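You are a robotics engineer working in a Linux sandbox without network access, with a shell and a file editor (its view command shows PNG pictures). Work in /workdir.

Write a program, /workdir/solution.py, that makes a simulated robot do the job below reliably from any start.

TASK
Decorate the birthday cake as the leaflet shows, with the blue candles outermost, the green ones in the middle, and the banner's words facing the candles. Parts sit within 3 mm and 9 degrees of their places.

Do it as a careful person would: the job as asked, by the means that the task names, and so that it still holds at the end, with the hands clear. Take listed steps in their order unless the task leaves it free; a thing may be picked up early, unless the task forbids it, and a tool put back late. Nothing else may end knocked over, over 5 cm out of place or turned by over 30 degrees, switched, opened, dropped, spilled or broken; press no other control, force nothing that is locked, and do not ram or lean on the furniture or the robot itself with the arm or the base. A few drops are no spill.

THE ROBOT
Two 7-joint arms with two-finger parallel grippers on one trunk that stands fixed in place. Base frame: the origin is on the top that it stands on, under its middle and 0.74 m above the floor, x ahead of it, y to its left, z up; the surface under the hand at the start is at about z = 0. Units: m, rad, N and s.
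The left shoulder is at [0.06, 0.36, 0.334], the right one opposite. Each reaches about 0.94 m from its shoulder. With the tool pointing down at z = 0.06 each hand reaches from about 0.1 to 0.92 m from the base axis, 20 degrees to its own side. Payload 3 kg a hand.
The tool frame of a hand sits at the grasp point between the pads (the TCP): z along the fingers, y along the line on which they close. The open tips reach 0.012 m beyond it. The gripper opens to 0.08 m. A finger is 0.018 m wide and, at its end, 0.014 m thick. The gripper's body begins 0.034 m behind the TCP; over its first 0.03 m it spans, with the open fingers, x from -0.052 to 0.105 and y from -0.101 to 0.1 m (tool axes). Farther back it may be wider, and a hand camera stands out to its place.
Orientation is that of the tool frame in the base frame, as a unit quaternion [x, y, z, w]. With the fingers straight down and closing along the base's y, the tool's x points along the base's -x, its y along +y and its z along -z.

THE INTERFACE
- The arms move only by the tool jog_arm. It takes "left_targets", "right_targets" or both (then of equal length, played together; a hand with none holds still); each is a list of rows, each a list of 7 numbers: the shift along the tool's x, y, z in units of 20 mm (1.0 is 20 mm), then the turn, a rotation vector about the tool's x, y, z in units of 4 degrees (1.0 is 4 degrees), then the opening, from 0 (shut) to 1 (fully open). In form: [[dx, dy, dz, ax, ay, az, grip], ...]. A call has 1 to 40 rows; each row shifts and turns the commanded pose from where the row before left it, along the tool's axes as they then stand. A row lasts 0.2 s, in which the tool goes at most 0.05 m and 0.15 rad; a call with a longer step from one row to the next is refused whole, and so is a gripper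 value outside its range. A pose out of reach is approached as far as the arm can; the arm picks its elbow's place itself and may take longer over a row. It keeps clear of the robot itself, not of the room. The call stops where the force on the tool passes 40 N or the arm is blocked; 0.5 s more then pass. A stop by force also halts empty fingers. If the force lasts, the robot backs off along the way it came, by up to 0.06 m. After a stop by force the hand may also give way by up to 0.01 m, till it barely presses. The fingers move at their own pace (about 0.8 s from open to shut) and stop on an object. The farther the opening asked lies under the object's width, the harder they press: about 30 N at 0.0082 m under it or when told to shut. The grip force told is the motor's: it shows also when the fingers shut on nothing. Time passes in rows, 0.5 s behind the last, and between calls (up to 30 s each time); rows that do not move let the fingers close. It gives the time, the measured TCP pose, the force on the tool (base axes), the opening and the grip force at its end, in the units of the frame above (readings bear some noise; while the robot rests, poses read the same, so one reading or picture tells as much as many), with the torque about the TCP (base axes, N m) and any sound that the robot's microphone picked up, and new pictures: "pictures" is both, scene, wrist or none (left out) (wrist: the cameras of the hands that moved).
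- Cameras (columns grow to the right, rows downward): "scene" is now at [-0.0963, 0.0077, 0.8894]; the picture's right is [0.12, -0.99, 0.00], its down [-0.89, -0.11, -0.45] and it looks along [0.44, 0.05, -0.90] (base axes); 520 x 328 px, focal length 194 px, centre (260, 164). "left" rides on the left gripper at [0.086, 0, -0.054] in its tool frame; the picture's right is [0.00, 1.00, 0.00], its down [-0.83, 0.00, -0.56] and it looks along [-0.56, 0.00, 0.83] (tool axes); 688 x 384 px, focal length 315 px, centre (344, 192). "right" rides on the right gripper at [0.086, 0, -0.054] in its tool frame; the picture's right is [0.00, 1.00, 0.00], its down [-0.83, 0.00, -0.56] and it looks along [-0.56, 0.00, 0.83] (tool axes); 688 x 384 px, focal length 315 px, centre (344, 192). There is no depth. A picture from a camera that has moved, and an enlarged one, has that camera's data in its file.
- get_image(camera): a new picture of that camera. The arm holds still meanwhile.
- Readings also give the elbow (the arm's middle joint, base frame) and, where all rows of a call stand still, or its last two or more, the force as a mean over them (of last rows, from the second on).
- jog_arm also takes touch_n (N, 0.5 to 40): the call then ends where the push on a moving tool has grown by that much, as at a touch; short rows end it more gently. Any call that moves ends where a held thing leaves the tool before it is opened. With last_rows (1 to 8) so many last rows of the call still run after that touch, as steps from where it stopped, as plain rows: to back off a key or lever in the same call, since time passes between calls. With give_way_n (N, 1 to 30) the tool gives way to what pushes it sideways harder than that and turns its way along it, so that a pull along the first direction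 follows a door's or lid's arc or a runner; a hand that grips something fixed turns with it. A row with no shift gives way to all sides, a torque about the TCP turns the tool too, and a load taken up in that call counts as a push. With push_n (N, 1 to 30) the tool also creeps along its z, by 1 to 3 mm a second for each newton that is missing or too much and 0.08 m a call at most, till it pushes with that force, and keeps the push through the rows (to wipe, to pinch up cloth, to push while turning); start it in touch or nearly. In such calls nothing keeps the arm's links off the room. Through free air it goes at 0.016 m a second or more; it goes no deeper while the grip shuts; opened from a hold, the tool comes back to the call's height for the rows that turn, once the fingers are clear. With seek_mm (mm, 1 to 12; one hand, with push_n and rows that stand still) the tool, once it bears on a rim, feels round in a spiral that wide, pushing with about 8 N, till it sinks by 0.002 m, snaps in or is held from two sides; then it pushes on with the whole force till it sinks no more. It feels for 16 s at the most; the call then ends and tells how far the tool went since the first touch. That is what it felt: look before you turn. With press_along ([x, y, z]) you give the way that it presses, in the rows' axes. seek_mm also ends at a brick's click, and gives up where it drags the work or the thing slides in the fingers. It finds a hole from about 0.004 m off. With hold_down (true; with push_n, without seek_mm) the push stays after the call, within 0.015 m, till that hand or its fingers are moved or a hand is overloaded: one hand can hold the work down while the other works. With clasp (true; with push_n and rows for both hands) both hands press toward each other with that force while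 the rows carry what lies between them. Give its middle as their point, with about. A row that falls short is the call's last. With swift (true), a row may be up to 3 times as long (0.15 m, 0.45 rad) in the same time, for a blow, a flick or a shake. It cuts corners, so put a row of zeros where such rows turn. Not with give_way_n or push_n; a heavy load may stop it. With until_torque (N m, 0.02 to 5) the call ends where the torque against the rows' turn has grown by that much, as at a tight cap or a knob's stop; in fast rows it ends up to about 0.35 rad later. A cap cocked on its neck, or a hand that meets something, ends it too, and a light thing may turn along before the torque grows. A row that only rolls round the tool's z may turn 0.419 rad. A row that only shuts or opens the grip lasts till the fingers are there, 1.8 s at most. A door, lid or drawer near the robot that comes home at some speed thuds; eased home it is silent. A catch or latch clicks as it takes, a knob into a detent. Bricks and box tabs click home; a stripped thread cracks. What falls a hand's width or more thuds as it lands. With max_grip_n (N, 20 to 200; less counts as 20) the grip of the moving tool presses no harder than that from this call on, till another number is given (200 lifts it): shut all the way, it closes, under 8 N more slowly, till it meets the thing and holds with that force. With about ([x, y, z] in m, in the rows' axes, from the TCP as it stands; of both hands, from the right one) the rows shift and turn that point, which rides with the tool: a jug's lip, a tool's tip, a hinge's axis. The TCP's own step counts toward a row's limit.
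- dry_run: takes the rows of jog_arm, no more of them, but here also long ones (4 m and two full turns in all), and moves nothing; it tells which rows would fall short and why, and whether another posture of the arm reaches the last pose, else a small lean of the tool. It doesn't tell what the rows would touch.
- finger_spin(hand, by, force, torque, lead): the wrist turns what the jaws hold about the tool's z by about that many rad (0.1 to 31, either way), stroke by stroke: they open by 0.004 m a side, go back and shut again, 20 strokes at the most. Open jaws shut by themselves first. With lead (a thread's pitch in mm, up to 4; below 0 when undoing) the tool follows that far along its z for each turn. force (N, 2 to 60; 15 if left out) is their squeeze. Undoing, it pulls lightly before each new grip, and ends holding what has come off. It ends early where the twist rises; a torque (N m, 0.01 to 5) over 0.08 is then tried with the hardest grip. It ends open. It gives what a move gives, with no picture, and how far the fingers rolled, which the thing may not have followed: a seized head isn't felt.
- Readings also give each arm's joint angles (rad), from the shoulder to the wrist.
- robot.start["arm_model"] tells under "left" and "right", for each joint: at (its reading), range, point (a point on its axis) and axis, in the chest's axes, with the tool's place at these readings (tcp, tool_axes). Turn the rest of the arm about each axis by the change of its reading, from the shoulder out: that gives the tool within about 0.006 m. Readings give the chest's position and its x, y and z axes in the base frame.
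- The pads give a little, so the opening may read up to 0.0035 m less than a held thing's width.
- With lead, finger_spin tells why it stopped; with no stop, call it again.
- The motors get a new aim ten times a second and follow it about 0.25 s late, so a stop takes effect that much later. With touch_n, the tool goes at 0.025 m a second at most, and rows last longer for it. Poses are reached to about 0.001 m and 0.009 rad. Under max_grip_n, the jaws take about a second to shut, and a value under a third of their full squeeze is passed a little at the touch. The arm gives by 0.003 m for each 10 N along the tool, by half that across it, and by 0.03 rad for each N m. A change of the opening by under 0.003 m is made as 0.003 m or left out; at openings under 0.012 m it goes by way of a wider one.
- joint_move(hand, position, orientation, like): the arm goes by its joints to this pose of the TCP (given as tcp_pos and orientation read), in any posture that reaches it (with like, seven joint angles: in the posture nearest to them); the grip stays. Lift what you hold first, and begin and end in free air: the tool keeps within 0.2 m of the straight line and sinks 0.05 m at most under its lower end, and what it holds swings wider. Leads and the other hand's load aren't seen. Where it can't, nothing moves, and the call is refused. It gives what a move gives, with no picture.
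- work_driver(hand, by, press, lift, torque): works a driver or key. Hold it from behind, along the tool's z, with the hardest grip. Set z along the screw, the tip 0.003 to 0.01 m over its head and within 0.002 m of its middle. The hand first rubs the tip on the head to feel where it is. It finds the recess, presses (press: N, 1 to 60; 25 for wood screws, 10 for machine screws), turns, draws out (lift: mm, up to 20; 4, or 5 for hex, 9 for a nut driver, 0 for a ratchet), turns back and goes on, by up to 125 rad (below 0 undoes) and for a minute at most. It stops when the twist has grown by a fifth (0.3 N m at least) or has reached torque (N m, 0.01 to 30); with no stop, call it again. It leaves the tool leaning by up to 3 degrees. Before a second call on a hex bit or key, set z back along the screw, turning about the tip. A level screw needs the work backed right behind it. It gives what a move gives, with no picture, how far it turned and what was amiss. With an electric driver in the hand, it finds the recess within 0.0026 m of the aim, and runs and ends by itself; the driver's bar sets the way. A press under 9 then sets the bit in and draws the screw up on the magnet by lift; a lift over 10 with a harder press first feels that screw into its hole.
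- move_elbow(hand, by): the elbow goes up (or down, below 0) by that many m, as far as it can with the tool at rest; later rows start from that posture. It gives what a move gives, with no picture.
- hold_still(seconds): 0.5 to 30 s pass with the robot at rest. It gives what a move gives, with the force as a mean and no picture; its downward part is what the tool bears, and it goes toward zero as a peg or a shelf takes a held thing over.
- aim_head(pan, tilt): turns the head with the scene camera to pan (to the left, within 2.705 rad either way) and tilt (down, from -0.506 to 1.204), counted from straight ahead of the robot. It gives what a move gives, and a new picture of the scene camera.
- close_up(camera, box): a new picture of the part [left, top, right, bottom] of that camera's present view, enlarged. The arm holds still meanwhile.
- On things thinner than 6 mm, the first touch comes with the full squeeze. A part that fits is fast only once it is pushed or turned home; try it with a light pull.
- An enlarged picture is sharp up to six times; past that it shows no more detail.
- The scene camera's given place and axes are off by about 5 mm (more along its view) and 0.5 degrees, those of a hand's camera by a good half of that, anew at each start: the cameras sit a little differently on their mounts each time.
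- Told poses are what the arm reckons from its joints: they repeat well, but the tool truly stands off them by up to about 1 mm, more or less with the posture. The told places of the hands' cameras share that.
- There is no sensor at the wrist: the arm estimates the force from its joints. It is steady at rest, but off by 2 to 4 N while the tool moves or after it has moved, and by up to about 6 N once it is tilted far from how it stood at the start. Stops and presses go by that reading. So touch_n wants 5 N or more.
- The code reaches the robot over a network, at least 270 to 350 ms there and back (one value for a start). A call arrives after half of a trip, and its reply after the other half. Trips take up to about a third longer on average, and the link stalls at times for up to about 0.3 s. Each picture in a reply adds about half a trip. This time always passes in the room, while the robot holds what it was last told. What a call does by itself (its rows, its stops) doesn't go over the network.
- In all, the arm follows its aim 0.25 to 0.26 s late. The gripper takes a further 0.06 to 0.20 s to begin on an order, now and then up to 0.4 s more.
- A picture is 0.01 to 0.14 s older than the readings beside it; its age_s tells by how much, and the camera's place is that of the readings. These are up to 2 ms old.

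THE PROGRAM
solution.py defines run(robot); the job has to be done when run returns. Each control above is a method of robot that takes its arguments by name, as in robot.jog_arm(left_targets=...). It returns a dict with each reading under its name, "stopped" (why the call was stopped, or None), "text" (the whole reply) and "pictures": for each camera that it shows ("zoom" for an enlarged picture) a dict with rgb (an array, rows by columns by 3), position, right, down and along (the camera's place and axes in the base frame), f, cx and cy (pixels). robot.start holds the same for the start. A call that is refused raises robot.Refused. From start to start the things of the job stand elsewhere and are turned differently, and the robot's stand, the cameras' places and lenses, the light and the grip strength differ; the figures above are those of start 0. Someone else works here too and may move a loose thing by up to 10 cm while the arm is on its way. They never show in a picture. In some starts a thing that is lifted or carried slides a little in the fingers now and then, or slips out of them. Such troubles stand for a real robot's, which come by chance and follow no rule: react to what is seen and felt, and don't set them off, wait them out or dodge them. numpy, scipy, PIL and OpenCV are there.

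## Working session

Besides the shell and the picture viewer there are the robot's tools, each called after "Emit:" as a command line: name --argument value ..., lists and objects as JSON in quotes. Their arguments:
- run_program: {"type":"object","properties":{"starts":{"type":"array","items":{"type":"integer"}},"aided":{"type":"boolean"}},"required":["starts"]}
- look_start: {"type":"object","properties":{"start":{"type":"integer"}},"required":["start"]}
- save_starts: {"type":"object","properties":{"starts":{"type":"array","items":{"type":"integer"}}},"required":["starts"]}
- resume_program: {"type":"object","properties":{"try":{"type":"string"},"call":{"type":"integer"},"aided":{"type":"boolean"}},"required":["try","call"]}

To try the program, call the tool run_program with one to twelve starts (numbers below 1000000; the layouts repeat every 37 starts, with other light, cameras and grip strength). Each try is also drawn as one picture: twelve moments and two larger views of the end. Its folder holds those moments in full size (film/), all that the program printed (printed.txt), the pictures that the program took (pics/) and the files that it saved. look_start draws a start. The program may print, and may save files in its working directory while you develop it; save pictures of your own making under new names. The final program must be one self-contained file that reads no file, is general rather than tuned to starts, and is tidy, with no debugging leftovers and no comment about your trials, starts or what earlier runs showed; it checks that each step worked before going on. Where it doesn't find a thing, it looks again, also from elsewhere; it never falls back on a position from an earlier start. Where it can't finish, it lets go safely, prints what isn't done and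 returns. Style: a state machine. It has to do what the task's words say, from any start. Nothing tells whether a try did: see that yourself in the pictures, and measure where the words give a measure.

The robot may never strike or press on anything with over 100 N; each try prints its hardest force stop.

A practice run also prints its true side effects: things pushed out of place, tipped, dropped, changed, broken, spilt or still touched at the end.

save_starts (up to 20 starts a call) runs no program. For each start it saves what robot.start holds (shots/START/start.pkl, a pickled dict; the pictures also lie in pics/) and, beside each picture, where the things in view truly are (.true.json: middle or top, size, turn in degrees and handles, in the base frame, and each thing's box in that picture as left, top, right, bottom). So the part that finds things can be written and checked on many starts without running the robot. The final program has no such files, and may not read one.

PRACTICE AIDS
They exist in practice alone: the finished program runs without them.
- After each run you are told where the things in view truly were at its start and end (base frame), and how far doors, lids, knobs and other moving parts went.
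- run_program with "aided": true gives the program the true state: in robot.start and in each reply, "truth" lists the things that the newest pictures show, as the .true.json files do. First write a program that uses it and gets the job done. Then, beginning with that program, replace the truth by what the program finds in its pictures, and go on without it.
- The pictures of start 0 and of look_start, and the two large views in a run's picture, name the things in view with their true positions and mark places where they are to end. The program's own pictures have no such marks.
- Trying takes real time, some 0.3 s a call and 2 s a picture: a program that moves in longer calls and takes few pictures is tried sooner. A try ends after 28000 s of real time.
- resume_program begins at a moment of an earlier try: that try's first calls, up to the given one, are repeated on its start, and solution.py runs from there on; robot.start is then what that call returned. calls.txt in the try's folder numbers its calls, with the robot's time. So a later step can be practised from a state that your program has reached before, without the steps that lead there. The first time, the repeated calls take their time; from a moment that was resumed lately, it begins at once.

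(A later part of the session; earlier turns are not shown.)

```bash
cd /workdir; cat src/d_body.py src/e_fit.py
```

```text
# ---------------------------------------------------------------- cameras and motion

CAMERA_MOUNT = Pose((0.086, 0, -0.054), np.array([[0, -0.8267, -0.5627], [1, 0, 0], [0, -0.5627, 0.8267]]))
PICTURE_SIZE = np.array([688, 384])
FOCAL_LENGTH = 315
EDGE_BINS = 12
# Colours as the logarithms of red over green and of green over blue.
COLOURS = {"grey": (0, 0), "cream": (0.06, 0.15), "wood": (0.19, 0.35), "brown": (0.53, 0.6),
           "pink": (0.55, -0.14), "red": (1.25, -0.3), "yellow": (0.25, 0.9), "teal": (-0.45, 0.04),
           "blue": (-0.4, -0.27), "green": (-0.35, 0.6)}


class View:
    """A picture with the camera that took it, and what stood in its way."""

    def __init__(self, pose, f, centre, rgb=None):
        self.pose, self.f, self.centre, self.rgb = pose, f, np.asarray(centre, float), rgb
        self.size = PICTURE_SIZE if rgb is None else np.array(rgb.shape[1::-1])
        self.doubt = 0.8 * MM  # how far the picture may lie off
        self.offset = np.zeros(3)  # by which its place has been corrected
        self.in_way = []  # the robot's own parts that may hide things
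        self.screens = []  # things that may hide others
        self.cast = 0.0  # the colour that grey takes on

    def without(self, *things):
        """The same view, for finding these things themselves."""
        view = copy(self)
        view.screens = [screen for screen in self.screens if screen not in things]
        return view

    def shift(self, offset, doubt):
        self.pose, self.offset, self.doubt = self.pose.shifted(offset), self.offset + offset, doubt

    def project(self, points):
        local = (points - self.pose.p) @ self.pose.R
        return self.centre + self.f * local[..., :2] / np.maximum(local[..., 2:], 1e-3)

    def rays(self, pixels):
        flat = (np.asarray(pixels, float) - self.centre) / self.f
        return unit(np.concatenate([flat, np.ones_like(flat[..., :1])], -1) @ self.pose.R.T)

    def on_level(self, pixels, height):
        """Where the rays through pixels meet a level plane."""
        rays = self.rays(pixels)
        return self.pose.p + rays * ((height - self.pose.p[2]) / np.minimum(rays[..., 2], -1e-3))[..., None]

    def scale_at(self, point):
        """Pixels to the metre."""
        return self.f / max((point - self.pose.p) @ self.pose.z, 0.02)

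    def contains(self, pixels, border=0):
        return ((pixels >= border) & (pixels <= self.size - 1 - border)).all(-1)

    def shows(self, points, margin=0.8 * MM):
        seen = self.contains(self.project(points), 2)
        seen[seen] = in_sight(self.in_way + self.screens, points[seen], self.pose.p, margin)
        return seen

    def outline_length(self, thing):
        """How many millimetres of a thing's outline are in sight."""
        return thing.shape.outline(thing.pose, self.without(thing)).lengths.sum()

    def sample(self, image, pixels):
        if not len(pixels):
            return np.zeros(0)
        flat = np.asarray(pixels, np.float32).reshape(len(pixels), -1, 2)
        values = cv2.remap(image, flat, None, cv2.INTER_LINEAR, borderMode=cv2.BORDER_REPLICATE)
        return values.reshape(pixels.shape[:-1] + image.shape[2:])

    @cached_property
    def logs(self):
        return np.log(cv2.GaussianBlur(self.rgb.astype(np.float32), (0, 0), 0.7 + self.f / 2000) + 6)

    @property
    def chroma(self):
        return self.logs[..., :2] - self.logs[..., 1:]

    @cached_property
    def colour_numbers(self):
        chroma = self.chroma - self.cast
        return np.uint8(np.argmin([norm(chroma - np.float32(colour)) for colour in COLOURS.values()], axis=0))

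    def mask(self, colour):
        """Where the picture shows a colour. White is grey that is brighter than what lies round it."""
        if colour == "light":
            return self.logs[..., 1]
        if colour != "white":
            return np.float32(self.colour_numbers == list(COLOURS).index(colour))
        reach = 2 * int(9 * self.f / FOCAL_LENGTH) + 1
        above = cv2.morphologyEx(self.logs[..., 2], cv2.MORPH_TOPHAT, np.ones((reach, reach)))
        ground = cv2.blur(cv2.morphologyEx(self.logs[..., 2], cv2.MORPH_CLOSE, np.ones((5, 5))), (3 * reach, 3 * reach))
        return self.mask("grey") * (above > 0.3) * (self.logs[..., 2] > ground + 0.1)

    @cached_property
    def tensor(self):
        """The squared colour gradient (xx, xy, yy), in units of the picture's grain."""
        r, g, b = np.moveaxis(np.sqrt(self.rgb.astype(np.float32) + 10), -1, 0)
        tensor = 0
        for channel in (r + g + b, r - g, r + g - 2 * b):
            smooth = cv2.GaussianBlur(channel, (0, 0), 1.3)
            gx, gy = cv2.Sobel(smooth, -1, 1, 0), cv2.Sobel(smooth, -1, 0, 1)
            grain = max(1.48 * np.median(np.abs([gx[::3, ::3], gy[::3, ::3]])), 0.02)
            tensor = tensor + np.stack([gx * gx, gx * gy, gy * gy], -1) / np.float32(grain ** 2)
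        return tensor

    @cached_property
    def edge_distance(self):
        """For each bin of directions, the distance in pixels to the nearest edge that runs that way."""
        xx, xy, yy = np.moveaxis(self.tensor, -1, 0)
        angle = np.arctan2(2 * xy, xx - yy) / 2
        strength = 10 * np.sqrt((xx + yy + np.hypot(xx - yy, 2 * xy)) / 2)
        edges = cv2.Canny(np.int16(strength * np.cos(angle)), np.int16(strength * np.sin(angle)),
                          38, 65, L2gradient=True) > 0
        edges &= strength > 1.2 * cv2.GaussianBlur(strength, (0, 0), 3) + 15
        apart = np.abs(wrap(2 * angle[edges] - circle(EDGE_BINS)[:, None])) / 2
        clear = np.ones((EDGE_BINS,) + edges.shape, np.uint8)
        clear[:, edges] = apart > 15 * DEG
        return np.array([np.minimum(cv2.distanceTransform(c, cv2.DIST_L2, 3), 255) for c in clear], np.uint8)


def in_sight(screens, points, eye, margin):
    """Which of the straight lines from the eye to the points pass all screens."""
    seen = np.ones(len(points), bool)
    for screen in screens:
        seen[seen] = ~screen.hides(points[seen], eye, margin)
    return seen


def as_list(values):
    return [float(v) for v in values]


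class Body:
    """The robot's controls, and what is known of its state."""

    def __init__(self, robot):
        self.robot = robot
        self.tool, self.q, self.opening, self.force = {}, {}, {}, {}
        self.read(robot.start)
        self.aim = dict(self.tool)  # the commanded poses
        self.grip = dict(self.opening)  # the commanded openings
        self.mount_error = {hand: Pose() for hand in HANDS}
        self.cast = {hand: 0.0 for hand in HANDS}
        self.refused = []

    def read(self, reply):
        for hand in HANDS:
            if hand + "_tcp_pos" in reply:
                axes = Rotation.from_quat(reply[hand + "_orientation"]).as_matrix()
                self.tool[hand] = Pose(reply[hand + "_tcp_pos"], axes)
                self.q[hand] = np.array(reply[hand + "_joint angles"])
                self.opening[hand] = round(reply[hand + "_opening"], 4)
                self.force[hand] = np.array(reply[hand + "_contact_force"])

    def jog(self, hand, *targets, speed=0.2, opening=None, **options):
        """Moves along straight lines through the targets. Returns why it stopped early, or None."""
        if opening is not None:
            self.grip[hand] = opening
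        grip = float(np.clip(self.grip[hand] / FULL_OPENING, 0, 1))
        poses = [self.aim[hand]]
        for target in targets or poses[:1]:
            distance, angle = poses[-1].gap_to(target)
            count = int(max(distance / min(0.2 * speed, 0.048), angle / 0.12)) + 1
            line = poses[-1].toward(target, np.arange(1, count + 1) / count)
            poses += [line[i] for i in range(count)]
        steps = [a.inverse() @ b for a, b in zip(poses, poses[1:])]
        rows = [as_list([*s.p / 0.02, *rotation_vector(s.R) / (4 * DEG), grip]) for s in steps]
        for first in range(0, len(rows), 40):
            reply = self.robot.jog_arm(**{hand + "_targets": rows[first:first + 40]}, **options)
            self.read(reply)
            self.aim[hand] = poses[min(first + 40, len(rows))]
            if reply["stopped"]:
                self.aim[hand] = self.tool[hand]
                return reply["stopped"]
        return None

    def joint_move(self, hand, q, splits=3):
        """Goes straight to a posture; a move that is refused as a whole is made in pieces. Returns its success."""
        target = tool_pose(hand, q)
        try:
            reply = self.robot.joint_move(hand=hand, position=as_list(target.p), like=as_list(q),
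                                          orientation=as_list(Rotation.from_matrix(target.R).as_quat()))
        except self.robot.Refused:
            if not splits:
                self.refused.append((hand, q))
                return False
            return all(self.joint_move(hand, piece, splits - 1) for piece in ((self.q[hand] + q) / 2, q))
        self.read(reply)
        self.aim[hand] = self.tool[hand] if reply["stopped"] else target
        if reply["stopped"]:
            raise Trouble(f"the {hand} arm was stopped on its way: {reply['stopped']}")
        return True

    def view_from(self, hand, picture):
        """The picture's own axes are fresher than the last reading; its place is taken from that reading."""
        axes = np.stack([picture["right"], picture["down"], picture["along"]], -1)
        self.tool[hand] = Pose(self.tool[hand].p, Rotation.from_matrix(axes).as_matrix() @ CAMERA_MOUNT.R.T)
        centre = np.array([picture["cx"], picture["cy"]]) - 0.5
        view = View(self.camera(hand), picture["f"], centre, picture["rgb"])
        view.cast = self.cast[hand]
        return view

    def camera(self, hand):
        return self.tool[hand] @ CAMERA_MOUNT @ self.mount_error[hand]

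    def picture(self, hand, box=None):
        if box is None:
            return self.view_from(hand, self.robot.get_image(camera=hand)["pictures"][hand])
        reply = self.robot.close_up(camera=hand, box=[int(round(v)) for v in box])
        return self.view_from(hand, reply["pictures"]["zoom"])

    def close_up(self, hand, points, margin):
        """An enlarged picture of the hand's camera that takes in the points and a margin round them."""
        view, size = View(self.camera(hand), FOCAL_LENGTH, PICTURE_SIZE / 2), PICTURE_SIZE
        points = np.atleast_2d(points)
        pixels = view.project(points)
        low, high = pixels.min(0), pixels.max(0)
        share = ((high - low + 2 * margin * view.scale_at(points.mean(0))) / size).max()
        half = np.clip(share, 1 / 6, 1) * size / 2
        middle = np.clip((low + high) / 2, half, size - half)
        return self.picture(hand, [*(middle - half), *(middle + half)])


def view_poses(target, eyes, rng, spread=0.7):
    """Tool poses that put the hand's camera at the eyes, with the target somewhere in its clear field."""
    count = len(eyes)
    ray = unit(np.stack([rng.uniform(-0.9, 0.9, count) * spread, rng.uniform(-0.6, 0.3, count) * spread,
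                         np.ones(count)], -1))
    sight = unit(target - eyes)
    axes = turn(sight, rng.uniform(-np.pi, np.pi, count)) @ swing(ray, sight)
    return Pose(eyes, axes) @ CAMERA_MOUNT.inverse()


# ---------------------------------------------------------------- shapes, and finding them in pictures

class Solid:
    """A convex piece. Its slack tells how far the real outline may stray from it."""

    def __init__(self, corners, slack=0.0):
        self.corners, self.slack = MM * np.asarray(corners, float), MM * slack
        self.hull = ConvexHull(self.corners)
        self.planes = np.unique(self.hull.equations.round(7), axis=0)
        self.middle = self.corners.mean(0)
        self.radius = norm(self.corners - self.middle).max()

    def edge_samples(self, step):
        """Points on the edges, with their direction, the two faces' normals and the length they stand for."""
        face, k = grid(np.arange(len(self.hull.simplices)), np.arange(3))
        other = self.hull.neighbors[face, k]
        first, second = self.hull.equations[face, :3], self.hull.equations[other, :3]
        start, end = (self.corners[self.hull.simplices[face, (k + i) % 3]] for i in (1, 2))
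        counts = np.ceil(norm(end - start) / step).astype(int) * (face < other) * (dot(first, second) < 0.9999)
        edge = np.repeat(np.arange(len(face)), counts)
        share = (np.arange(len(edge)) - (np.cumsum(counts) - counts)[edge] + 0.5) / counts[edge]
        run = (end - start)[edge]
        return start[edge] + share[:, None] * run, unit(run), first[edge], second[edge], norm(run) / counts[edge]

    def depths(self, points):
        return points @ self.planes[:, :3].T + self.planes[:, 3]

    def hides(self, points, eye, margin):
        sight = unit(points - eye)
        hidden = norm(np.cross(self.middle - eye, sight)) < self.radius + 2 * abs(margin)
        here, there = self.depths(points[hidden]) - margin, self.depths(eye) - margin
        share = here / (here - there + 1e-12)
        enter, leave = np.where(there < here, share, 0), np.where(there < here, 1, share)
        hidden[hidden] = enter.max(1, initial=0) < leave.min(1, initial=1)
        return hidden


def lathe(*profile, at=(0, 0), slack=0.0, sides=24):
    """A round piece from pairs of radius and height, in millimetres."""
    rings = [radius * heading(circle(sides)) + (*at, height) for radius, height in profile]
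    return Solid(np.concatenate(rings), slack)


def block(low, high, slack=0.0):
    return Solid(np.stack(grid(*zip(low, high)), -1), slack)


@dataclass
class Outline:
    """The visible outline of a shape in one view, as points in the shape's frame."""
    points: np.ndarray
    normals: np.ndarray  # in the picture
    lengths: np.ndarray  # in the picture, in millimetres at the shape
    slack: np.ndarray


class Shape:
    def __init__(self, *solids, step=MM):
        self.solids, self.step = solids, step
        self.corners = np.concatenate([solid.corners for solid in solids])
        self.middle = (self.corners.min(0) + self.corners.max(0)) / 2
        self.radius = norm(self.corners - self.middle).max()

    @cached_property
    def edges(self):
        pieces = []
        for solid in self.solids:
            samples = solid.edge_samples(self.step)
            free = np.all([(other.depths(samples[0]).max(1) > 0.1 * MM) | (other is solid)
                           for other in self.solids], axis=0)
            pieces.append([column[free] for column in samples] + [np.full(free.sum(), solid.slack)])
        return [np.concatenate(column) for column in zip(*pieces)]

    @cached_property
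    def centroid(self):
        return np.average([s.middle for s in self.solids], axis=0, weights=[s.hull.volume for s in self.solids])

    @cached_property
    def balls(self):
        """Small balls all over the edges, to keep clear of."""
        points = np.concatenate([self.corners, self.edges[0]])
        _, first = np.unique(np.rint(points / 0.0065), axis=0, return_index=True)
        return with_radius(points[first], 1.2 * MM)

    def hides(self, points, eye, margin):
        hidden = norm(np.cross(self.middle - eye, unit(points - eye))) < self.radius + 2 * abs(margin)
        if hidden.any():
            hidden[hidden] = np.any([solid.hides(points[hidden], eye, margin) for solid in self.solids], axis=0)
        return hidden

    def outline(self, pose, view):
        points, runs, first, second, lengths, slack = self.edges
        eye = pose.inverse().at(*view.pose.p)
        keep = np.nonzero(dot(first, points - eye) * dot(second, points - eye) < 0)[0]
        keep = keep[~self.hides(points[keep], eye, -0.1 * MM)]
        keep = keep[view.shows(pose.to_world(points[keep]))]
        pixels, ahead = (view.project(pose.to_world(points[keep] + by * runs[keep])) for by in (0, 0.1 * MM))
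        seen = norm(ahead - pixels) / (0.1 * MM * view.scale_at(pose.at(*self.middle)))
        normals = unit(ahead - pixels)[:, ::-1] * (1, -1)
        return Outline(points[keep], normals, seen * lengths[keep] / MM, slack[keep])


@dataclass(eq=False)
class Thing:
    shape: Shape
    pose: Pose

    @property
    def middle(self):
        return self.pose.at(*self.shape.middle)

    @property
    def corners(self):
        return self.pose.to_world(self.shape.corners)

    def hides(self, points, eye, margin):
        return self.shape.hides(self.pose.to_local(points), (eye - self.pose.p) @ self.pose.R, margin)


@dataclass(eq=False)
class Balls:
    """A chain of balls, as a screen."""
    balls: np.ndarray

    def hides(self, points, eye, margin):
        sight, centres = (points - eye)[:, None], self.balls[:, :3] - eye
        share = np.clip(dot(sight, centres) / dot(sight, sight), 0, 1)
        return (norm(share[..., None] * sight - centres) < self.balls[:, 3] + margin).any(-1)


@cache
def hand_shape(opening, boxes=None):
    return Shape(*(block(*box / MM) for box in hand_boxes(opening)[:boxes]))


class Freedom:
    """The ways in which a pose may be off: shifts, and turns about a pivot, each of its usual size."""

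    def __init__(self, pivot, shifts=(), turns=()):
        self.pivot = pivot
        self.twists = np.array([[*v, 0, 0, 0] for v in shifts] + [[0, 0, 0, *v] for v in turns])

    def apply(self, pose, amounts):
        twist = amounts @ self.twists
        spin = rotation(twist[..., 3:])
        return Pose(self.pivot + twist[..., :3] + spin @ (pose.p - self.pivot), spin @ pose.R)


CHANCE_SUPPORT = 0.4
GOOD_FIT = 0.5
SURE_FIT = 0.62
LEAST_OUTLINE = 40  # millimetres of a part's outline that a view has to show for a measurement


@dataclass
class Fit:
    pose: Pose
    support: np.ndarray  # for each view, the share of the outline that lies on edges
    seen: np.ndarray  # for each view, the visible outline's length in millimetres
    shifts: np.ndarray  # for each view, how far the shape lay off in the picture, in pixels
    strain: float  # the distance from the expected pose, in units of the freedom

    @property
    def quality(self):
        return np.dot(self.support, self.seen) / max(sum(self.seen), 1e-6)

    def borne_out(self, length=LEAST_OUTLINE):
        """Which of the views bear the fit out, along at least so many millimetres."""
        return (self.support > GOOD_FIT) & (self.seen > length)

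    @property
    def evidence(self):
        """Grows with the length of outline that is borne out, and shrinks with what is not."""
        return (self.quality - CHANCE_SUPPORT) * sum(self.seen) - 0.3 * self.strain ** 2


def search_pose(shape, pose, freedom, views, rng, count, blurs=(1.8, 1.3, 0.9, 0.6, 0.45)):
    """The amounts of the freedom, and the shifts of the views, that lay the outline closest to edges."""
    ways = len(freedom.twists)
    middle = pose.at(*shape.middle)
    best = np.zeros((1, ways + 2 * len(views)))
    spread = np.eye(best.shape[1])
    for blur in MM * np.array(blurs):
        trials = best[rng.integers(len(best), size=count)] + rng.normal(size=(count, len(spread))) @ spread
        trials[:len(best)] = best
        poses = freedom.apply(pose, trials[:, :ways])
        score = -0.8 * dot(trials, trials)
        for i, view in enumerate(views):
            outline, scale = shape.outline(poses[0], view), view.scale_at(middle)
            every = slice(None, None, len(outline.points) // 110 + 1)
            shifts = trials[:, None, ways + 2 * i:ways + 2 * i + 2] * view.doubt * scale
            pixels = np.rint(view.project(poses.to_world(outline.points[every])) + shifts).astype(int)
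            u, v = np.moveaxis(np.clip(pixels, 0, view.size - 1), -1, 0)
            bins = np.rint(np.arctan2(*outline.normals[every].T[::-1]) / np.pi * EDGE_BINS).astype(int) % EDGE_BINS
            width = np.maximum(np.hypot(blur, outline.slack[every]) * scale, 1.5)
            near = 1 / (1 + (view.edge_distance[bins, v, u] / width) ** 2)
            score += (near - CHANCE_SUPPORT) @ outline.lengths[every] * every.step
        best = trials[np.argsort(-score)[:count // 40]]
        spread = 0.5 * (best - best.mean(0)) / np.sqrt(len(best))
        spread = np.linalg.cholesky(spread.T @ spread + 0.03 ** 2 * np.eye(best.shape[1])).T
        count = max(count // 2, 600)
    return best[0], score.max()


def edge_offsets(view, pixels, normals, width):
    """How far along its normal each outline point lies from the likeliest edge; NaN without one."""
    steps = np.arange(-np.ceil(3 * width.max()) - 1, np.ceil(3 * width.max()) + 2)
    tensor = view.sample(view.tensor, pixels[:, None] + steps[:, None] * normals[:, None])
    nx, ny = normals.T[..., None]
    across = np.maximum(tensor[..., 0] * nx * nx + 2 * tensor[..., 1] * nx * ny + tensor[..., 2] * ny * ny, 1e-6)
    strength = np.sqrt(across)
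    before, here, after = strength[:, :-2], strength[:, 1:-1], strength[:, 2:]
    is_edge = (here > before) & (here >= after) & (here > 3.8)
    is_edge &= (across > 0.7 * (tensor[..., 0] + tensor[..., 2]))[:, 1:-1]
    offsets = steps[1:-1] + 0.5 * (before - after) / np.minimum(before - 2 * here + after, -1e-6)
    merit = np.where(is_edge, np.log(np.minimum(here, 40)) - 0.5 * (offsets / width[:, None]) ** 2, -np.inf)
    choice = np.arange(len(pixels)), merit.argmax(1)
    return np.where(is_edge[choice], offsets[choice], np.nan)


def fit_pose(shape, pose, freedom, views, rng, count=1200):
    """The pose, within the freedom, at which the shape's outline follows the edges in the views."""
    ways = len(freedom.twists)
    middle = pose.at(*shape.middle)
    scales = np.array([view.scale_at(middle) for view in views])
    steps = scales * [view.doubt for view in views]
    amounts, _ = search_pose(shape, pose, freedom, views, rng, count)
    for blur in MM * np.array([0.8, 0.6, 0.4, 0.3, 0.2, 0.2]):
        poses = freedom.apply(pose, amounts[:ways] + 1e-3 * np.eye(ways + 1, ways, -1))
        shifts = amounts[ways:].reshape(-1, 2) * steps[:, None]
        normal, pull = np.eye(len(amounts)), -amounts
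        support, seen = np.zeros((2, len(views)))
        for i, view in enumerate(views):
            outline = shape.outline(poses[0], view)
            if not len(outline.points):
                continue
            pixels = view.project(poses.to_world(outline.points))
            width = np.maximum(np.hypot(blur, outline.slack) * scales[i], 1.0)
            offsets = edge_offsets(view, pixels[0] + shifts[i], outline.normals, width)
            trust = np.nan_to_num(np.maximum(1 - (offsets / (3 * width)) ** 2, 0) ** 2)
            slopes = np.zeros((len(offsets), len(amounts)))
            slopes[:, :ways] = dot(pixels[1:] - pixels[0], outline.normals).T / 1e-3
            slopes[:, ways + 2 * i:ways + 2 * i + 2] = outline.normals * steps[i]
            weighted = slopes.T * trust * outline.lengths / ((2 + 12 * outline.slack / MM) * width ** 2)
            normal, pull = normal + weighted @ slopes, pull + weighted @ np.nan_to_num(offsets)
            seen[i] = outline.lengths.sum()
            support[i] = trust @ outline.lengths / seen[i]
        amounts = amounts + np.linalg.solve(normal, pull)
    shifts = amounts[ways:].reshape(-1, 2) * steps[:, None]
    return Fit(freedom.apply(pose, amounts[:ways]), support, seen, shifts, norm(amounts))


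def best_fits(shape, seeds, views, rng, most=5):
    """The fits from the likeliest of many seeds, each a pose with its freedom; the best comes first."""
    scores = [search_pose(shape, *seed, views, rng, 600, (1.8, 1.2))[1] for seed in seeds]
    fits = [fit_pose(shape, *seeds[i], views, rng) for i in np.argsort(scores)[::-1][:most]]
    return sorted(fits, key=lambda fit: -fit.evidence)


@dataclass
class Pattern:
    """Pairs of points on a thing that stands flat: the first of each shows more of the colour."""
    colour: str
    on: np.ndarray
    off: np.ndarray

    def scores(self, poses, views):
        total, count = np.zeros((2, len(poses.p), len(self.on)), np.float32)
        points = poses.to_world(np.concatenate([self.on, self.off]))
        for view in views:
            pixels = view.project(points)
            on, off = np.split(np.where(view.contains(pixels), view.sample(view.mask(self.colour), pixels), np.nan), 2, 1)
            contrast = np.clip((on - off) / 0.3, -1, 1)
            total, count = total + np.nan_to_num(contrast), count + np.isfinite(contrast)
        return (total / np.maximum(count, 1)).mean(-1)

    def matches(self, views, places, rng, most=1, spread=(0.008, 0.008, 0.08), apart=0.15):
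        """The best poses near the places (rows of x, y and yaw), each with its score of at most 1."""
        scores = np.concatenate([self.scores(flat_pose(*rows.T), views)
                                 for rows in np.array_split(places, len(places) // 4000 + 1)])
        found = []
        for _ in range(most):
            best = places[scores.argmax()]
            scores[norm(places[:, :2] - best[:2]) < apart] = -1
            for size in (1, 0.6, 0.35, 0.2):
                trials = best + size * np.array(spread) * rng.normal(size=(300, 3))
                results = self.scores(flat_pose(*trials.T), views)
                best = trials[np.argsort(-results)[:6]].mean(0)
            found.append((flat_pose(*best), results.max()))
        return found


def border_pattern(colour, points, inward, widths):
    """The pattern of a border, from points on it and the directions to its coloured side."""
    step = MM * np.resize(widths, len(points))[:, None] * inward
    return Pattern(colour, points + step, points - step)


def polygon_border(corners, count):
    """Points along the sides of a polygon (millimetres, counter-clockwise from above), and the inward directions."""
    corners = MM * np.array(corners, float)
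    runs = np.diff(corners, axis=0)
    side, share = grid(np.arange(len(runs)), np.linspace(0.08, 0.92, count))
    facing = unit(np.cross(runs[0], runs[1]))
    return corners[side] + share[:, None] * runs[side], unit(np.cross(facing, runs[side]))


def pad_quarter(side, across, along):
    """One quarter of an open finger's pad, between its crossed grooves."""
    rim = [(8.75, 4.25), (8.15, 6.5), (6.5, 8.15), (4.25, 8.75)] if along > 0 else [(8.75, 8.75)]
    return Solid([(across * x, side * y, 3.25 + along * z) for y, groove in ((40, 2.1), (42, 0), (46, 0))
                  for x, z in rim + [(groove, 8.75), (groove, groove), (8.75, groove)]])


OPEN_PADS = Shape(*map(pad_quarter, *grid((1, -1), (1, -1), (1, -1))), step=0.5 * MM)


def calibrate_camera(body, hand, rng):
    """Finds how a hand's camera sits on its mount, from the pads of its open fingers."""
    views = [body.picture(hand, box) for box in ((140, 260, 260, 384), (428, 260, 548, 384))]
    for view in views:
        view.pose, view.doubt = CAMERA_MOUNT, 0.0
    freedom = Freedom(CAMERA_MOUNT.p, MM * (CAMERA_MOUNT.R * (1.8, 1.8, 4)).T, [0.25 * DEG * CAMERA_MOUNT.z])
    fit = fit_pose(OPEN_PADS, Pose(), freedom, views, rng, 3000)
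    body.mount_error[hand] = CAMERA_MOUNT.inverse() @ fit.pose.inverse() @ CAMERA_MOUNT
    return fit.quality > 0.45
```

```bash
cd /workdir; cat src/f_kit.py src/g_table.py
```

```text
# ---------------------------------------------------------------- the kit

# Parts have their origin at the lower end and their z along the axis. Sizes are in millimetres.
SPIKE = lathe((0.4, 0), (2, 3.6), (2, 22.5))
ROSE_SHAPE = Shape(SPIKE, lathe((11.4, 22), (13.4, 28), (13.6, 34), (9.5, 39), (5, 41.5), slack=0.8))
HOLDER_SHAPE = Shape(SPIKE, lathe((8, 22), (10.6, 24.4), (10.6, 25), slack=0.5), lathe((7, 24.5), (7, 37)))
POST_SHAPE = Shape(lathe((1.5, 0), (3, 3), (3, 147), (1.5, 150)), lathe((6, 112), (6, 117)))
CANDLE_SHAPE = Shape(lathe((3, 0), (4, 1.5), (4, 66), (1.5, 69), slack=0.1), lathe((0.4, 68), (0.4, 74), sides=6))


def star_ray(angle):
    rim = [(radius * np.sin(angle + by), 21 + radius * np.cos(angle + by))
           for radius, by in ((0, 0), (7.6, -36 * DEG), (17, 0), (7.6, 36 * DEG))]
    return Solid([(x, y, z) for x, z in rim for y in (-3, 3)])


STAR_SHAPE = Shape(lathe((6, 0), (6, 10)), *map(star_ray, circle(5)))
BANNER_SHAPE = Shape(block((-50, -1.5, 0), (50, 1.5, 28)), block((-55, -1.5, 13), (55, 1.5, 25)),
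                     *(lathe((7, 13), (7, 25), at=(x, 0)) for x in (-60, 60)))

PAD_MIDDLE = 3.25 * MM
FINGER_PLAY = 5 * MM  # between an opened finger and the part
LEANS = DEG * np.array([0, 22, -22, 45, -45, 66, -66, 90, -90, 114, -114, 135, -135, 158, -158, 180])


@dataclass(eq=False)
class Hold:
    """A way to hold a part: the tool's pose in the part's frame."""
    tool: Pose
    width: float
    cost: float
    firm: bool = True  # otherwise it is only good for dragging the part

    @property
    def opening(self):
        return round(max(self.width + 2 * FINGER_PLAY, 0.016), 4)

    def suits(self, shape):
        """Whether the hand clears the part, shut and on its way in."""
        points = self.tool.to_local(np.concatenate([shape.corners, shape.edges[0][::3]]))
        return (hand_distance(points, self.width + 2 * MM).min() > 0.3 * MM
                and all(hand_distance(points + back * UP, self.opening).min() > MM for back in (0, 0.015, 0.03)))


def holds_on(width, height, leans=LEANS, depths=(0,), cost=0.0, clear=0, x=0, closing=np.eye(3)):
    """Holds whose pads centre on the height, or with clear (+1, -1) stay just above or below it."""
    holds = []
    for lean, depth in zip(*grid(leans, depths)):
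        axes = closing @ turn(EY, lean) @ TOOL_DOWN
        extent = 6 + 4.25 * (abs(np.sin(lean)) + abs(np.cos(lean))) - clear * depth * np.cos(lean)
        point = MM * np.array([x, 0, height + clear * extent])
        holds.append(Hold(Pose(point - (PAD_MIDDLE + depth * MM) * axes[:, 2], axes), width * MM, cost + 0.15 * depth))
    return holds


@dataclass(eq=False)
class Kind:
    name: str
    shape: Shape
    colour: str
    turns: int  # in so many turns about its axis it looks the same
    mouth: float  # the height on the part at which it begins to enter its seat
    sink: float  # how far it goes in from there
    drop: float  # how far above its place it is let go
    rests: dict  # the tilts at which it can lie about, in degrees, each with how odd that would be
    offered: list  # holds, some of which may not fit

    @property
    def is_round(self):
        return self.turns > 2

    @property
    def tips(self):
        """The points of the part that enter its seat first."""
        return MM * np.array([(x, 0, 0) for x in ((-60, 60) if self is BANNER else (0,))]) + self.mouth * UP

    def oddness(self, pose):
        """How unlikely it is that the part lies so tilted."""
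        tilt = angle_between(pose.z, UP) / DEG
        return min(odd + ((tilt - abs(rest)) / 6) ** 2 for rest, odd in self.rests.items())

    @cached_property
    def holds(self):
        return [hold for hold in self.offered if hold.suits(self.shape)]

    @cached_property
    def spins(self):
        return Pose(R=turn(UP, circle(self.turns)))


LEVEL, FLAT = {90: 0}, {90: 0, -90: 0}
HALF_TURN = turn(UP, np.pi)
SPIKE_HOLDS = holds_on(4, 20.5, LEANS[5:], clear=-1)
CARD_HOLDS = [hold for side in (np.eye(3), HALF_TURN) for x in (0, -14, 14, -28, 28)
              for hold in holds_on(3, 22.5, DEG * np.array([0, 22, -22, 33, -33, 45, -45]), cost=abs(x) / 25, x=x,
                                   closing=side)]
SLEEVE_HOLDS = [hold for side in (np.eye(3), HALF_TURN) for x in (-60, 60)
                for hold in holds_on(14, 19, LEANS[3:9], cost=1.5, x=x, closing=side)]

ROSE = Kind("rose", ROSE_SHAPE, "red", 24, 0, 22 * MM, 3 * MM, {68: 0, 143: 0, 179: 0, 105: 12},
            holds_on(28, 35, LEANS[:9]) + SPIKE_HOLDS)
HOLDER = Kind("candle holder", HOLDER_SHAPE, "white", 24, 0, 22 * MM, 2.5 * MM, {68: 0, 110: 0, 179: 5, 8: 12, 40: 12, 143: 12},
              holds_on(14, 25, LEANS[:9], (0, 3), clear=1) + SPIKE_HOLDS)
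POST = Kind("post", POST_SHAPE, "yellow", 24, 0, 40 * MM, 3 * MM, LEVEL,
            holds_on(6, 134, LEANS[:9], (0, 5)) + holds_on(6, 80, LEANS[3:13], (0, 5), cost=0.3))
CANDLE = Kind("candle", CANDLE_SHAPE, "", 24, 0, 10 * MM, 2 * MM, LEVEL,
              holds_on(8, 55, LEANS[:9], (0, 6.3)) + holds_on(8, 22, LEANS[3:], (0, 6.3), cost=0.5))
STAR = Kind("star", STAR_SHAPE, "yellow", 2, 0, 10 * MM, 1.5 * MM, FLAT,
            holds_on(6, 24, LEANS[:9]) + holds_on(12, 12, LEANS[5:], cost=1, clear=-1))
BANNER = Kind("banner", BANNER_SHAPE, "teal", 1, 13 * MM, 33 * MM, 2 * MM, FLAT,
              CARD_HOLDS + SLEEVE_HOLDS)
STICKS = POST, CANDLE  # that can serve as a rake

# The cake, with x along the banner and y from the candles toward it.
CAKE_TOP = 87 * MM
CAKE_SHAPE = Shape(lathe((125, 0), (125, 4), sides=36), lathe((101, 4), (101, 83), sides=36))
BEADS = with_radius(0.096 * heading(circle(72)) + 0.0885 * UP, 0.0062)
ROSE_SPOTS = ((0, -14), (-34, 8), (34, 8))
POST_SPOTS = ((-60, 48), (60, 48))
CANDLE_SPOTS = {(-68.6, -18.4): "blue", (-50.2, -50.2): "yellow", (-18.4, -68.6): "green",
                (18.4, -68.6): "green", (50.2, -50.2): "yellow", (68.6, -18.4): "blue"}
RING_PATTERN = Pattern("pink", 0.096 * heading(circle(48)) + 0.09 * UP,
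                       np.resize([0.086, 0.076], 48)[:, None] * heading(circle(48)) + 0.09 * UP)


def hole(kind, spot=(0, 0)):
    radius = {POST: 3.4, CANDLE: 4.4}.get(kind, 2.6)
    return lathe((radius, -1), (radius, -0.95), at=spot, slack=0.15, sides=16)


# The stand that holds the posts, stars, banner and candles, with the places of these.
STAND_TOP, STAND_SINK = 25 * MM, 19 * MM
STAND_SHAPE = Shape(block((-95, -90, 0), (95, 90, 24), slack=0.5), step=4 * MM)
STOCK = ([(POST, (x, 68, 6)) for x in (-75.5, 75.5)] + [(STAR, (x, 70, 29)) for x in (-28, 28)]
         + [(BANNER, (0, 26, 24))] + [(CANDLE, (x, y, 6)) for x in (-60, 0, 60) for y in (-20, -65)])
PEGS = with_radius(MM * np.array([(x, y, z) for x, y in ((-28, 70), (28, 70), (-60, 26), (60, 26))
                                  for z in (30, 38, 46)]), 0.004)
BOARD_SHAPE = Shape(block((-95, -85, 0), (95, 85, 30), slack=0.5), step=4 * MM)
RACK_SHAPE = Shape(block((-108, -108, 0), (108, 108, 110)))
BOARD_PATTERN = border_pattern("wood", *polygon_border(
    [(-95, -90, 20), (95, -90, 20), (95, 90, 20), (-95, 90, 20), (-95, -90, 20)], 9), (24, 6, 14))
BANNER_PATTERN = Pattern("teal", MM * np.stack(grid(np.arange(-60, 61, 10), [23, 26, 29], [38, 50]), -1),
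                         MM * np.stack(grid(np.arange(-60, 61, 10), [-23, -26, -29], [38, 50]), -1))

# A leaflet stands like a tent; x runs from its foot toward its ridge.
LEAFLET_SHAPE = Shape(Solid([(x, y, z) for x, z in ((-96, 0), (96, 265), (200, 0)) for y in (-210, 210)]))
LEAFLET_PATTERN = border_pattern("light", *polygon_border(
    [(30, 210, 174), (-96, 210, 0), (-96, -210, 0), (30, -210, 174)], 15), (4, 9, 4, 16))
ARM_BASE_SHAPE = Shape(lathe((80, 0), (80, 60), (62, 150)), block((-160, -98, 0), (25, 98, 25)),
                       block((-160, -80, 0), (0, 80, 140)))


# ---------------------------------------------------------------- what is known of the table

MAST = (-0.1, 0.0, 0.11, 1.0)
ARM_BASES = [Thing(ARM_BASE_SHAPE, Pose(shoulder * (1, 1, 0))) for shoulder in SHOULDER.values()]


@dataclass(eq=False)
class Part(Thing):
    kind: Kind
    colour: str
    base: Thing = None  # the stand or the cake that it stands in
    views: list = field(default_factory=list)  # of it, as it lies loose
    failures: int = 0
    is_stuck: bool = None  # whether it lies where no fingers get at it


@dataclass(eq=False)
class Seat:
    """A place on the cake, in a hole or on other seats' parts, or else a hole in the stand."""
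    kind: Kind
    spot: tuple
    colour: str
    on: tuple = ()
    in_stand: bool = False
    part: Part = None
    failures: int = 0

    @property
    def sink(self):
        return STAND_SINK if self.in_stand else self.kind.sink

    def __str__(self):
        return f"the {self.colour} {self.kind.name} " + ("in the stand" if self.in_stand else f"at {self.spot} mm")


def leaflet_seats():
    roses = [Seat(ROSE, spot, ROSE.colour) for spot in ROSE_SPOTS]
    posts = [Seat(POST, spot, POST.colour) for spot in POST_SPOTS]
    banner = Seat(BANNER, (0, POST_SPOTS[0][1]), BANNER.colour, tuple(posts))
    stars = [Seat(STAR, post.spot, STAR.colour, (post,)) for post in posts]
    holders = [Seat(HOLDER, spot, HOLDER.colour) for spot in CANDLE_SPOTS]
    candles = [Seat(CANDLE, holder.spot, CANDLE_SPOTS[holder.spot], (holder,)) for holder in holders]
    return [*roses, *posts, banner, *stars, *holders, *candles]


def places(xs, ys, step, yaws=(0.0,)):
    return np.stack(grid(np.arange(*xs, step), np.arange(*ys, step), np.asarray(yaws)), -1)


def flat_freedom(thing, shift, spin):
    return Freedom(thing.pose.p, [shift * EX, shift * EY, 0.5 * MM * UP], [spin * UP])


def part_freedom(kind, pose, shift, rise, tilt, spin=None, pivot=None):
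    """Shifts over the table and upward, tilts of the axis and, unless the part is round, turns about it."""
    turns = [tilt * pose.x, tilt * pose.y] + ([] if kind.is_round else [(spin or tilt) * pose.z])
    pivot = pose.at(*kind.shape.centroid) if pivot is None else pivot
    return Freedom(pivot, [shift * EX, shift * EY, rise * UP], turns)


def mouths_of(marks):
    return np.array([mark.pose.at(0, 0, mark.shape.corners[:, 2].max(initial=0)) for mark in marks])


def colour_share(thing, colour, view):
    """How much of a thing's visible body shows the colour."""
    inside = [solid.middle + share * (solid.corners - solid.middle) for share in (0.15, 0.3, 0.45, 0.6, 0.75)
              for solid in thing.shape.solids if solid.hull.volume > 200 * MM ** 3]
    points = thing.pose.to_world(np.concatenate(inside))
    pixels = view.project(points[view.without(thing).shows(points)])
    return view.sample(view.mask("grey" if colour == "white" else colour), pixels).mean() if len(pixels) else 0.0


def wall_distance(views, outward, distances, line):
    """At which of the distances the dark table meets a light wall along the line, and how clearly."""
    lines, total, count = distances[:, None, None] * outward + line, 0, 10
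    for view in views:
        seen = view.contains(view.project(lines), 4)
        wall, table = (view.sample(view.mask("light"), view.project(lines + by * outward)) for by in (0.008, -0.008))
        total, count = total + (np.clip((wall - table) / 0.25, -1, 1) * seen).sum(1), count + seen.sum(1)
    return distances[np.argmax(total / count)], np.max(total / count)


def clusters(points, area, least_area):
    """The middles of the thickest heaps of points, each of which stands for an area."""
    while len(points):
        some = points[::len(points) // 300 + 1]
        near = norm(some[:, None] - points) < 0.014
        heap = points[near[near.sum(1).argmax()]]
        if len(heap) * area < least_area:
            return
        yield heap.mean(0)
        points = points[norm(points - heap.mean(0)) > 0.022]


class Table:
    def __init__(self, rng):
        self.rng = rng
        self.cake = self.stand = None
        self.boards, self.leaflets, self.clutter, self.parts = [], [], [], []
        self.seats = leaflet_seats()
        self.back_wall, self.right_wall = 0.69, -0.52

    @property
    def blocks(self):
        return [thing for thing in (self.stand, *self.boards, *self.clutter) if thing]

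    @property
    def loose_parts(self):
        return [part for part in self.parts if not part.base]

    def space(self, without=()):
        space = Space(np.array([-0.5, self.right_wall, 0]), np.array([self.back_wall, 1.3, 1.4]), [MAST])
        for base in ARM_BASES:
            space.drums.append((*base.pose.p[:2], 0.08, 0.14))
            space.boxes.append((base.pose, np.array([-0.16, -0.098, 0]), np.array([0.025, 0.098, 0.025])))
        if not (self.cake and self.stand and self.leaflets):
            space.boxes += [(Pose(), np.array([x, -2, 0]), np.array([1, 2, top])) for x, top in ((0.4, 0.28), (0.1, 0.2))]
            return space
        space.drums += [(*self.cake.pose.p[:2], 0.101, CAKE_TOP), (*self.cake.pose.p[:2], 0.127, 0.006),
                        (*self.cake.pose.p[:2], 0.109, 0.017)]
        space.boxes += [(thing.pose, thing.shape.corners.min(0), thing.shape.corners.max(0)) for thing in self.blocks]
        for leaflet in self.leaflets:
            slope = leaflet.pose @ Pose(-0.096 * EX, turn(EY, 36 * DEG))
            space.boxes.append((slope, np.array([-0.008, -0.217, -0.006]), np.array([0.25, 0.217, 0.335])))
        space.balls = np.concatenate([moved_balls(self.cake.pose, BEADS), moved_balls(self.stand.pose, PEGS)] + [
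            moved_balls(part.pose, part.shape.balls) for part in self.parts if part not in without])
        return space

    def screens(self, without=()):
        things = [self.cake, *self.blocks, *self.leaflets, *ARM_BASES, *self.parts]
        beads = [Balls(moved_balls(self.cake.pose, BEADS))] if self.cake else []
        return [thing for thing in things if thing and thing not in without] + beads

    def ground(self, points):
        """The height of what a part would lie on."""
        height = np.where(norm(points[..., :2] - self.cake.pose.p[:2]) < 0.098, CAKE_TOP, 0.0)
        for board in (self.stand, *self.boards):
            size = board.shape.corners.max(0)
            height = np.where((np.abs(board.pose.to_local(points)[..., :2]) < size[:2]).all(-1), size[2], height)
        return height

    def is_on_cake(self, part):
        return norm(part.middle[:2] - self.cake.pose.p[:2]) < 0.1

    def on_table(self, points):
        return box_distance(points, np.array([0.03, self.right_wall, -1]), np.array([self.back_wall, 1.0, 1])) < 0

    def shift(self, thing, pose):
        """Notes a new pose of the cake or the stand; what stands in it goes along."""
        motion = pose @ thing.pose.inverse()
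        for moved in [thing] + [part for part in self.parts if part.base is thing]:
            moved.pose = motion @ moved.pose

    def marks(self, seat):
        """What the seat's part goes into or onto."""
        mouth = Pose((*MM * np.array(seat.spot), STAND_TOP if seat.in_stand else CAKE_TOP))
        return [under.part for under in seat.on] or [Thing(Shape(hole(seat.kind)), self.base_of(seat).pose @ mouth)]

    def base_of(self, seat):
        return self.stand if seat.in_stand else self.cake

    def home_of(self, part):
        """The seat in the stand that a part stands in."""
        return Seat(part.kind, tuple(self.stand.pose.inverse().at(*part.pose.p)[:2] / MM), part.colour, in_stand=True)

    def seat_pose(self, seat, marks):
        mouths = mouths_of(marks)
        axis = unit(np.mean([mark.pose.z for mark in marks], axis=0) + 0.3 * UP)
        along = mouths[1] - mouths[0] if len(marks) > 1 else self.cake.pose.x
        across = unit(np.cross(axis, along * (1, 1, 0)))
        axes = np.stack([np.cross(across, axis), across, axis], -1)
        return Pose(mouths.mean(0) - (seat.kind.mouth + seat.sink) * axis, axes)

    def spare_parts(self, kind, colour):
        seated = [seat.part for seat in self.seats]
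        return [part for part in self.parts if (part.kind, part.colour) == (kind, colour) and part not in seated]

    def missing(self):
        """The kinds and colours of which fewer parts are known than the cake needs."""
        wanted = [(seat.kind, seat.colour) for seat in self.seats if not seat.part]
        return [sort for sort in dict.fromkeys(wanted) if len(self.spare_parts(*sort)) < wanted.count(sort)]

    # ------------------------------------------------------------ the large things

    def has_moved(self, thing, view):
        """Whether the view ought to show the cake or a board well, but does not show it in its place."""
        pattern = RING_PATTERN if thing is self.cake else BOARD_PATTERN
        seen = np.all([view.without(thing).shows(thing.pose.to_world(side), 3 * MM) for side in (pattern.on, pattern.off)],
                      axis=0)
        if seen.mean() < 0.4:
            return False
        shown = Pattern(pattern.colour, pattern.on[seen], pattern.off[seen])
        here = np.array([[*thing.pose.p[:2], thing.pose.yaw]])
        return shown.matches([view], here, self.rng, spread=(0.002, 0.002, 0.01))[0][1] < 0.25

    def find_cake(self, views):
        (pose, score), = RING_PATTERN.matches(views, places((0.12, 0.65), (-0.7, 0.7), 0.007), self.rng,
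                                              spread=(0.004, 0.004, 0))
        return pose.p if score > 0.4 else None

    def fit_cake(self, centre, views):
        """Finds how the cake is turned, from its open holes and from the parts that stand in the others."""
        solids = []
        for seat in self.seats:
            if seat.part:
                pose = self.cake.pose.inverse() @ seat.part.pose
                solids += [Solid(pose.to_world(s.corners) / MM, 0.5) for s in seat.part.shape.solids]
            elif not seat.on:
                solids.append(Solid(hole(seat.kind, seat.spot).corners / MM + CAKE_TOP / MM * UP, 0.3))
        freedom = Freedom(centre, [2.5 * MM * EX, 2.5 * MM * EY], [5 * DEG * UP])
        seeds = [(Pose(centre, turn(UP, yaw)), freedom) for yaw in circle(30)]
        fit = best_fits(Shape(*solids), seeds, views, self.rng, 4)[0]
        if fit.quality < 0.5:
            return False
        if self.cake:
            self.shift(self.cake, fit.pose)
        self.cake = self.cake or Thing(CAKE_SHAPE, fit.pose)
        return True

    def find_boards(self, views):
        """Tells the wooden boards apart: the stand has the banner on it, a bare one is low, others may be high."""
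        found = BOARD_PATTERN.matches(views, places((0.12, 0.65), (-0.8, 1.05), 0.016, DEG * np.arange(0, 90, 10)),
                                      self.rng, 4)
        turned = [pose @ Pose(R=turn(UP, circle(4))) for pose, score in found if score > 0.35]
        if not turned:
            return
        poses = join(turned)
        if self.stand:
            distance, angle = poses.gap_to(self.stand.pose)
            if distance.min() < 0.13:
                self.shift(self.stand, poses[np.argmin(distance + 0.01 * angle)])
        elif (banners := BANNER_PATTERN.scores(poses, views)).max() > 0.06:
            self.stand = Thing(STAND_SHAPE, poses[banners.argmax()])
            self.parts += [Part(kind.shape, self.stand.pose @ Pose(MM * np.array(at)), kind, kind.colour, self.stand)
                           for kind, at in STOCK]
        if self.stand:
            self.refit_board(self.stand, views)
            boards = [self.other_board(poses, views) for poses in turned if norm(poses.p[0] - self.stand.pose.p) > 0.12]
            self.boards = boards + [old for old in self.boards if all(norm(old.pose.p - b.pose.p) > 0.12 for b in boards)]

    def other_board(self, poses, views):
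        top = poses[0].to_world(places((-0.07, 0.071), (-0.07, 0.071), 0.005) + 0.03 * UP)
        wood = [view.sample(view.mask("wood"), view.project(top[view.shows(top)])) for view in views]
        if np.concatenate(wood).mean() < 0.93:
            return Thing(RACK_SHAPE, poses[0])
        seeds = [(poses[i], flat_freedom(Thing(BOARD_SHAPE, poses[i]), 3 * MM, 2 * DEG)) for i in (0, 1)]
        return Thing(BOARD_SHAPE, best_fits(BOARD_SHAPE, seeds, views, self.rng)[0].pose)

    def refit_board(self, board, views):
        views = [view.without(board) for view in views]
        fit = fit_pose(board.shape, board.pose, flat_freedom(board, 3 * MM, 1.5 * DEG), views, self.rng)
        if fit.quality > 0.45 and sum(fit.seen) > 150:
            self.shift(board, Pose(fit.pose.p * (1, 1, 0), fit.pose.R))

    def find_leaflets(self, views):
        found = LEAFLET_PATTERN.matches(views, places((0.5, 0.75), (-0.5, 1.25), 0.008, DEG * np.arange(-12, 13, 3)),
                                        self.rng, 2, (0.005, 0.005, 0.02), apart=0.43)
        self.leaflets = [Thing(LEAFLET_SHAPE, pose) for pose, score in found if score > 0.25]

    def find_walls(self, views):
        back, score = wall_distance(views, EX, np.arange(0.6, 0.86, 0.002), np.arange(-0.5, 1, 0.01)[:, None] * EY)
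        if score > 0.22:
            self.back_wall = back - 0.012
        right, score = wall_distance(views, -EY, np.arange(0.45, 1.1, 0.002), np.arange(0.05, 0.65, 0.01)[:, None] * EX)
        self.right_wall = 0.012 - right if score > 0.5 else min(self.stand.pose.p[1] - 0.25, self.right_wall)

    def find_clutter(self, views):
        """Flat things of other kits, known by their brown colour."""
        self.clutter = []
        for view in views:
            pixels = np.argwhere(cv2.morphologyEx(view.mask("brown"), cv2.MORPH_OPEN, np.ones((2, 2))))[:, ::-1]
            points = view.on_level(pixels, 0.01)
            points = points[self.on_table(points) & in_sight(view.in_way + self.screens(), points, view.pose.p, 0.006)]
            cells = np.zeros((200, 400), np.uint8)
            cells[tuple((points[:, :2] / 0.005 + (0, 200)).astype(int).clip(0, (199, 399)).T)] = 1
            count, labels = cv2.connectedComponents(cv2.dilate(cells, np.ones((5, 5))))
            for label in range(1, count):
                spots = (np.argwhere(cells & (labels == label)) + (0.5, -199.5)) * 0.005
                (x, y), size, yaw = cv2.minAreaRect(np.float32(spots))
                if len(spots) > 40:
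                    half = np.array(size) / 2 / MM + 6
                    self.clutter.append(Thing(Shape(block((*-half, 0), (*half, 35))), flat_pose(x, y, yaw * DEG)))

    def read_candle_colours(self, view):
        """Shares out the colours that are still needed among the candles in the stand."""
        candles = [part for part in self.parts if part.kind is CANDLE and part.base is self.stand]
        colours = [seat.colour for seat in self.seats if seat.kind is CANDLE]
        shares = [{colour: colour_share(part, colour, view) for colour in set(colours)} for part in candles]
        best = max(permutations(colours, len(candles)), key=lambda order: sum(map(dict.get, shares, order)))
        for part, colour in zip(candles, best):
            part.colour = colour

    # ------------------------------------------------------------ loose parts

    def stray_spots(self, view, colour):
        """Where the view shows the colour on the table with no known thing to account for it."""
        step = int(view.f / FOCAL_LENGTH + 0.3)
        pixels = step * np.argwhere(view.mask(colour)[::step, ::step])[:, ::-1]
        screens = view.in_way + self.screens()
        for level in (0.0, *{board.shape.corners[:, 2].max() for board in (self.stand, *self.boards)}, CAKE_TOP):
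            points = view.on_level(pixels, level + 0.005)
            points = points[(self.ground(points) == level) & self.on_table(points)]
            points = points[in_sight(screens, points, view.pose.p, 0.004)]
            if len(points) and level < 0.1:
                area = (step / view.scale_at(points.mean(0))) ** 2
                yield from clusters(points, area, 60 * MM * MM)

    def grounded(self, shape, pose, view):
        """The pose, moved along the line of sight till the shape rests on what is under it."""
        centre = pose.at(*shape.centroid)
        height = centre[2] - pose.to_world(shape.corners)[:, 2].min() + self.ground(centre[None])[0]
        return pose.shifted(view.on_level(view.project(centre), height) - centre)

    def loose_freedom(self, kind, pose, shift, tilt):
        """A part next to an edge may lean on it, and so lie higher."""
        around = pose.at(*kind.shape.centroid) + 0.016 * heading(circle(12))
        return part_freedom(kind, pose, shift, 5 * MM if np.ptp(self.ground(around)) else 0.6 * MM, tilt)

    def fit_loose(self, kind, spot, views, rivals=()):
        """The likeliest fit out of all ways in which a part can lie at a spot that the first view showed."""
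        level, fits = self.ground(spot[None])[0], list(rivals)
        for tilt in kind.rests:
            rest, seeds = turn(EX, tilt * DEG), []
            height = level - ((kind.shape.corners - kind.shape.centroid) @ rest.T)[:, 2].min()
            centre = views[0].on_level(views[0].project(spot), height)
            for axes in turn(UP, circle(4 + int(14 * abs(np.sin(tilt * DEG))))) @ rest:
                pose = Pose(centre - axes @ kind.shape.centroid, axes)
                seeds.append((pose, self.loose_freedom(kind, pose, 0.15 * kind.shape.radius, 7 * DEG)))
            fits += best_fits(kind.shape, seeds, views, self.rng, 2)
        return max(fits, key=lambda fit: fit.evidence - kind.oddness(fit.pose))


class Search:
    """The places on the table that no picture has shown yet, when parts are thought to lie round a middle."""

    def __init__(self, table, middle):
        self.middle, self.looks = middle * (1, 1, 0), 0
        spots = places((0.04, table.back_wall), (table.right_wall, 0.85), 0.015) + 0.008 * UP
        spots[:, 2] += table.ground(spots)
        self.spots = spots[table.space(table.parts).distance(spots) > 0.004]

    def note(self, view):
        self.spots = self.spots[~view.shows(self.spots, 0.003)]

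    def next_points(self):
        """Takes out the likeliest patch of places; None when no likely ones are left."""
        weights = np.exp(-(norm(self.spots - self.middle) / 0.25) ** 2)
        if weights.sum() < 1:
            return None
        near = norm(self.spots[:, None] - self.spots) < 0.07
        patch = near[np.argmax(near @ weights)]
        points, self.spots = self.spots[patch], self.spots[~patch]
        self.looks += 1
        return points[::len(points) // 10 + 1]
```

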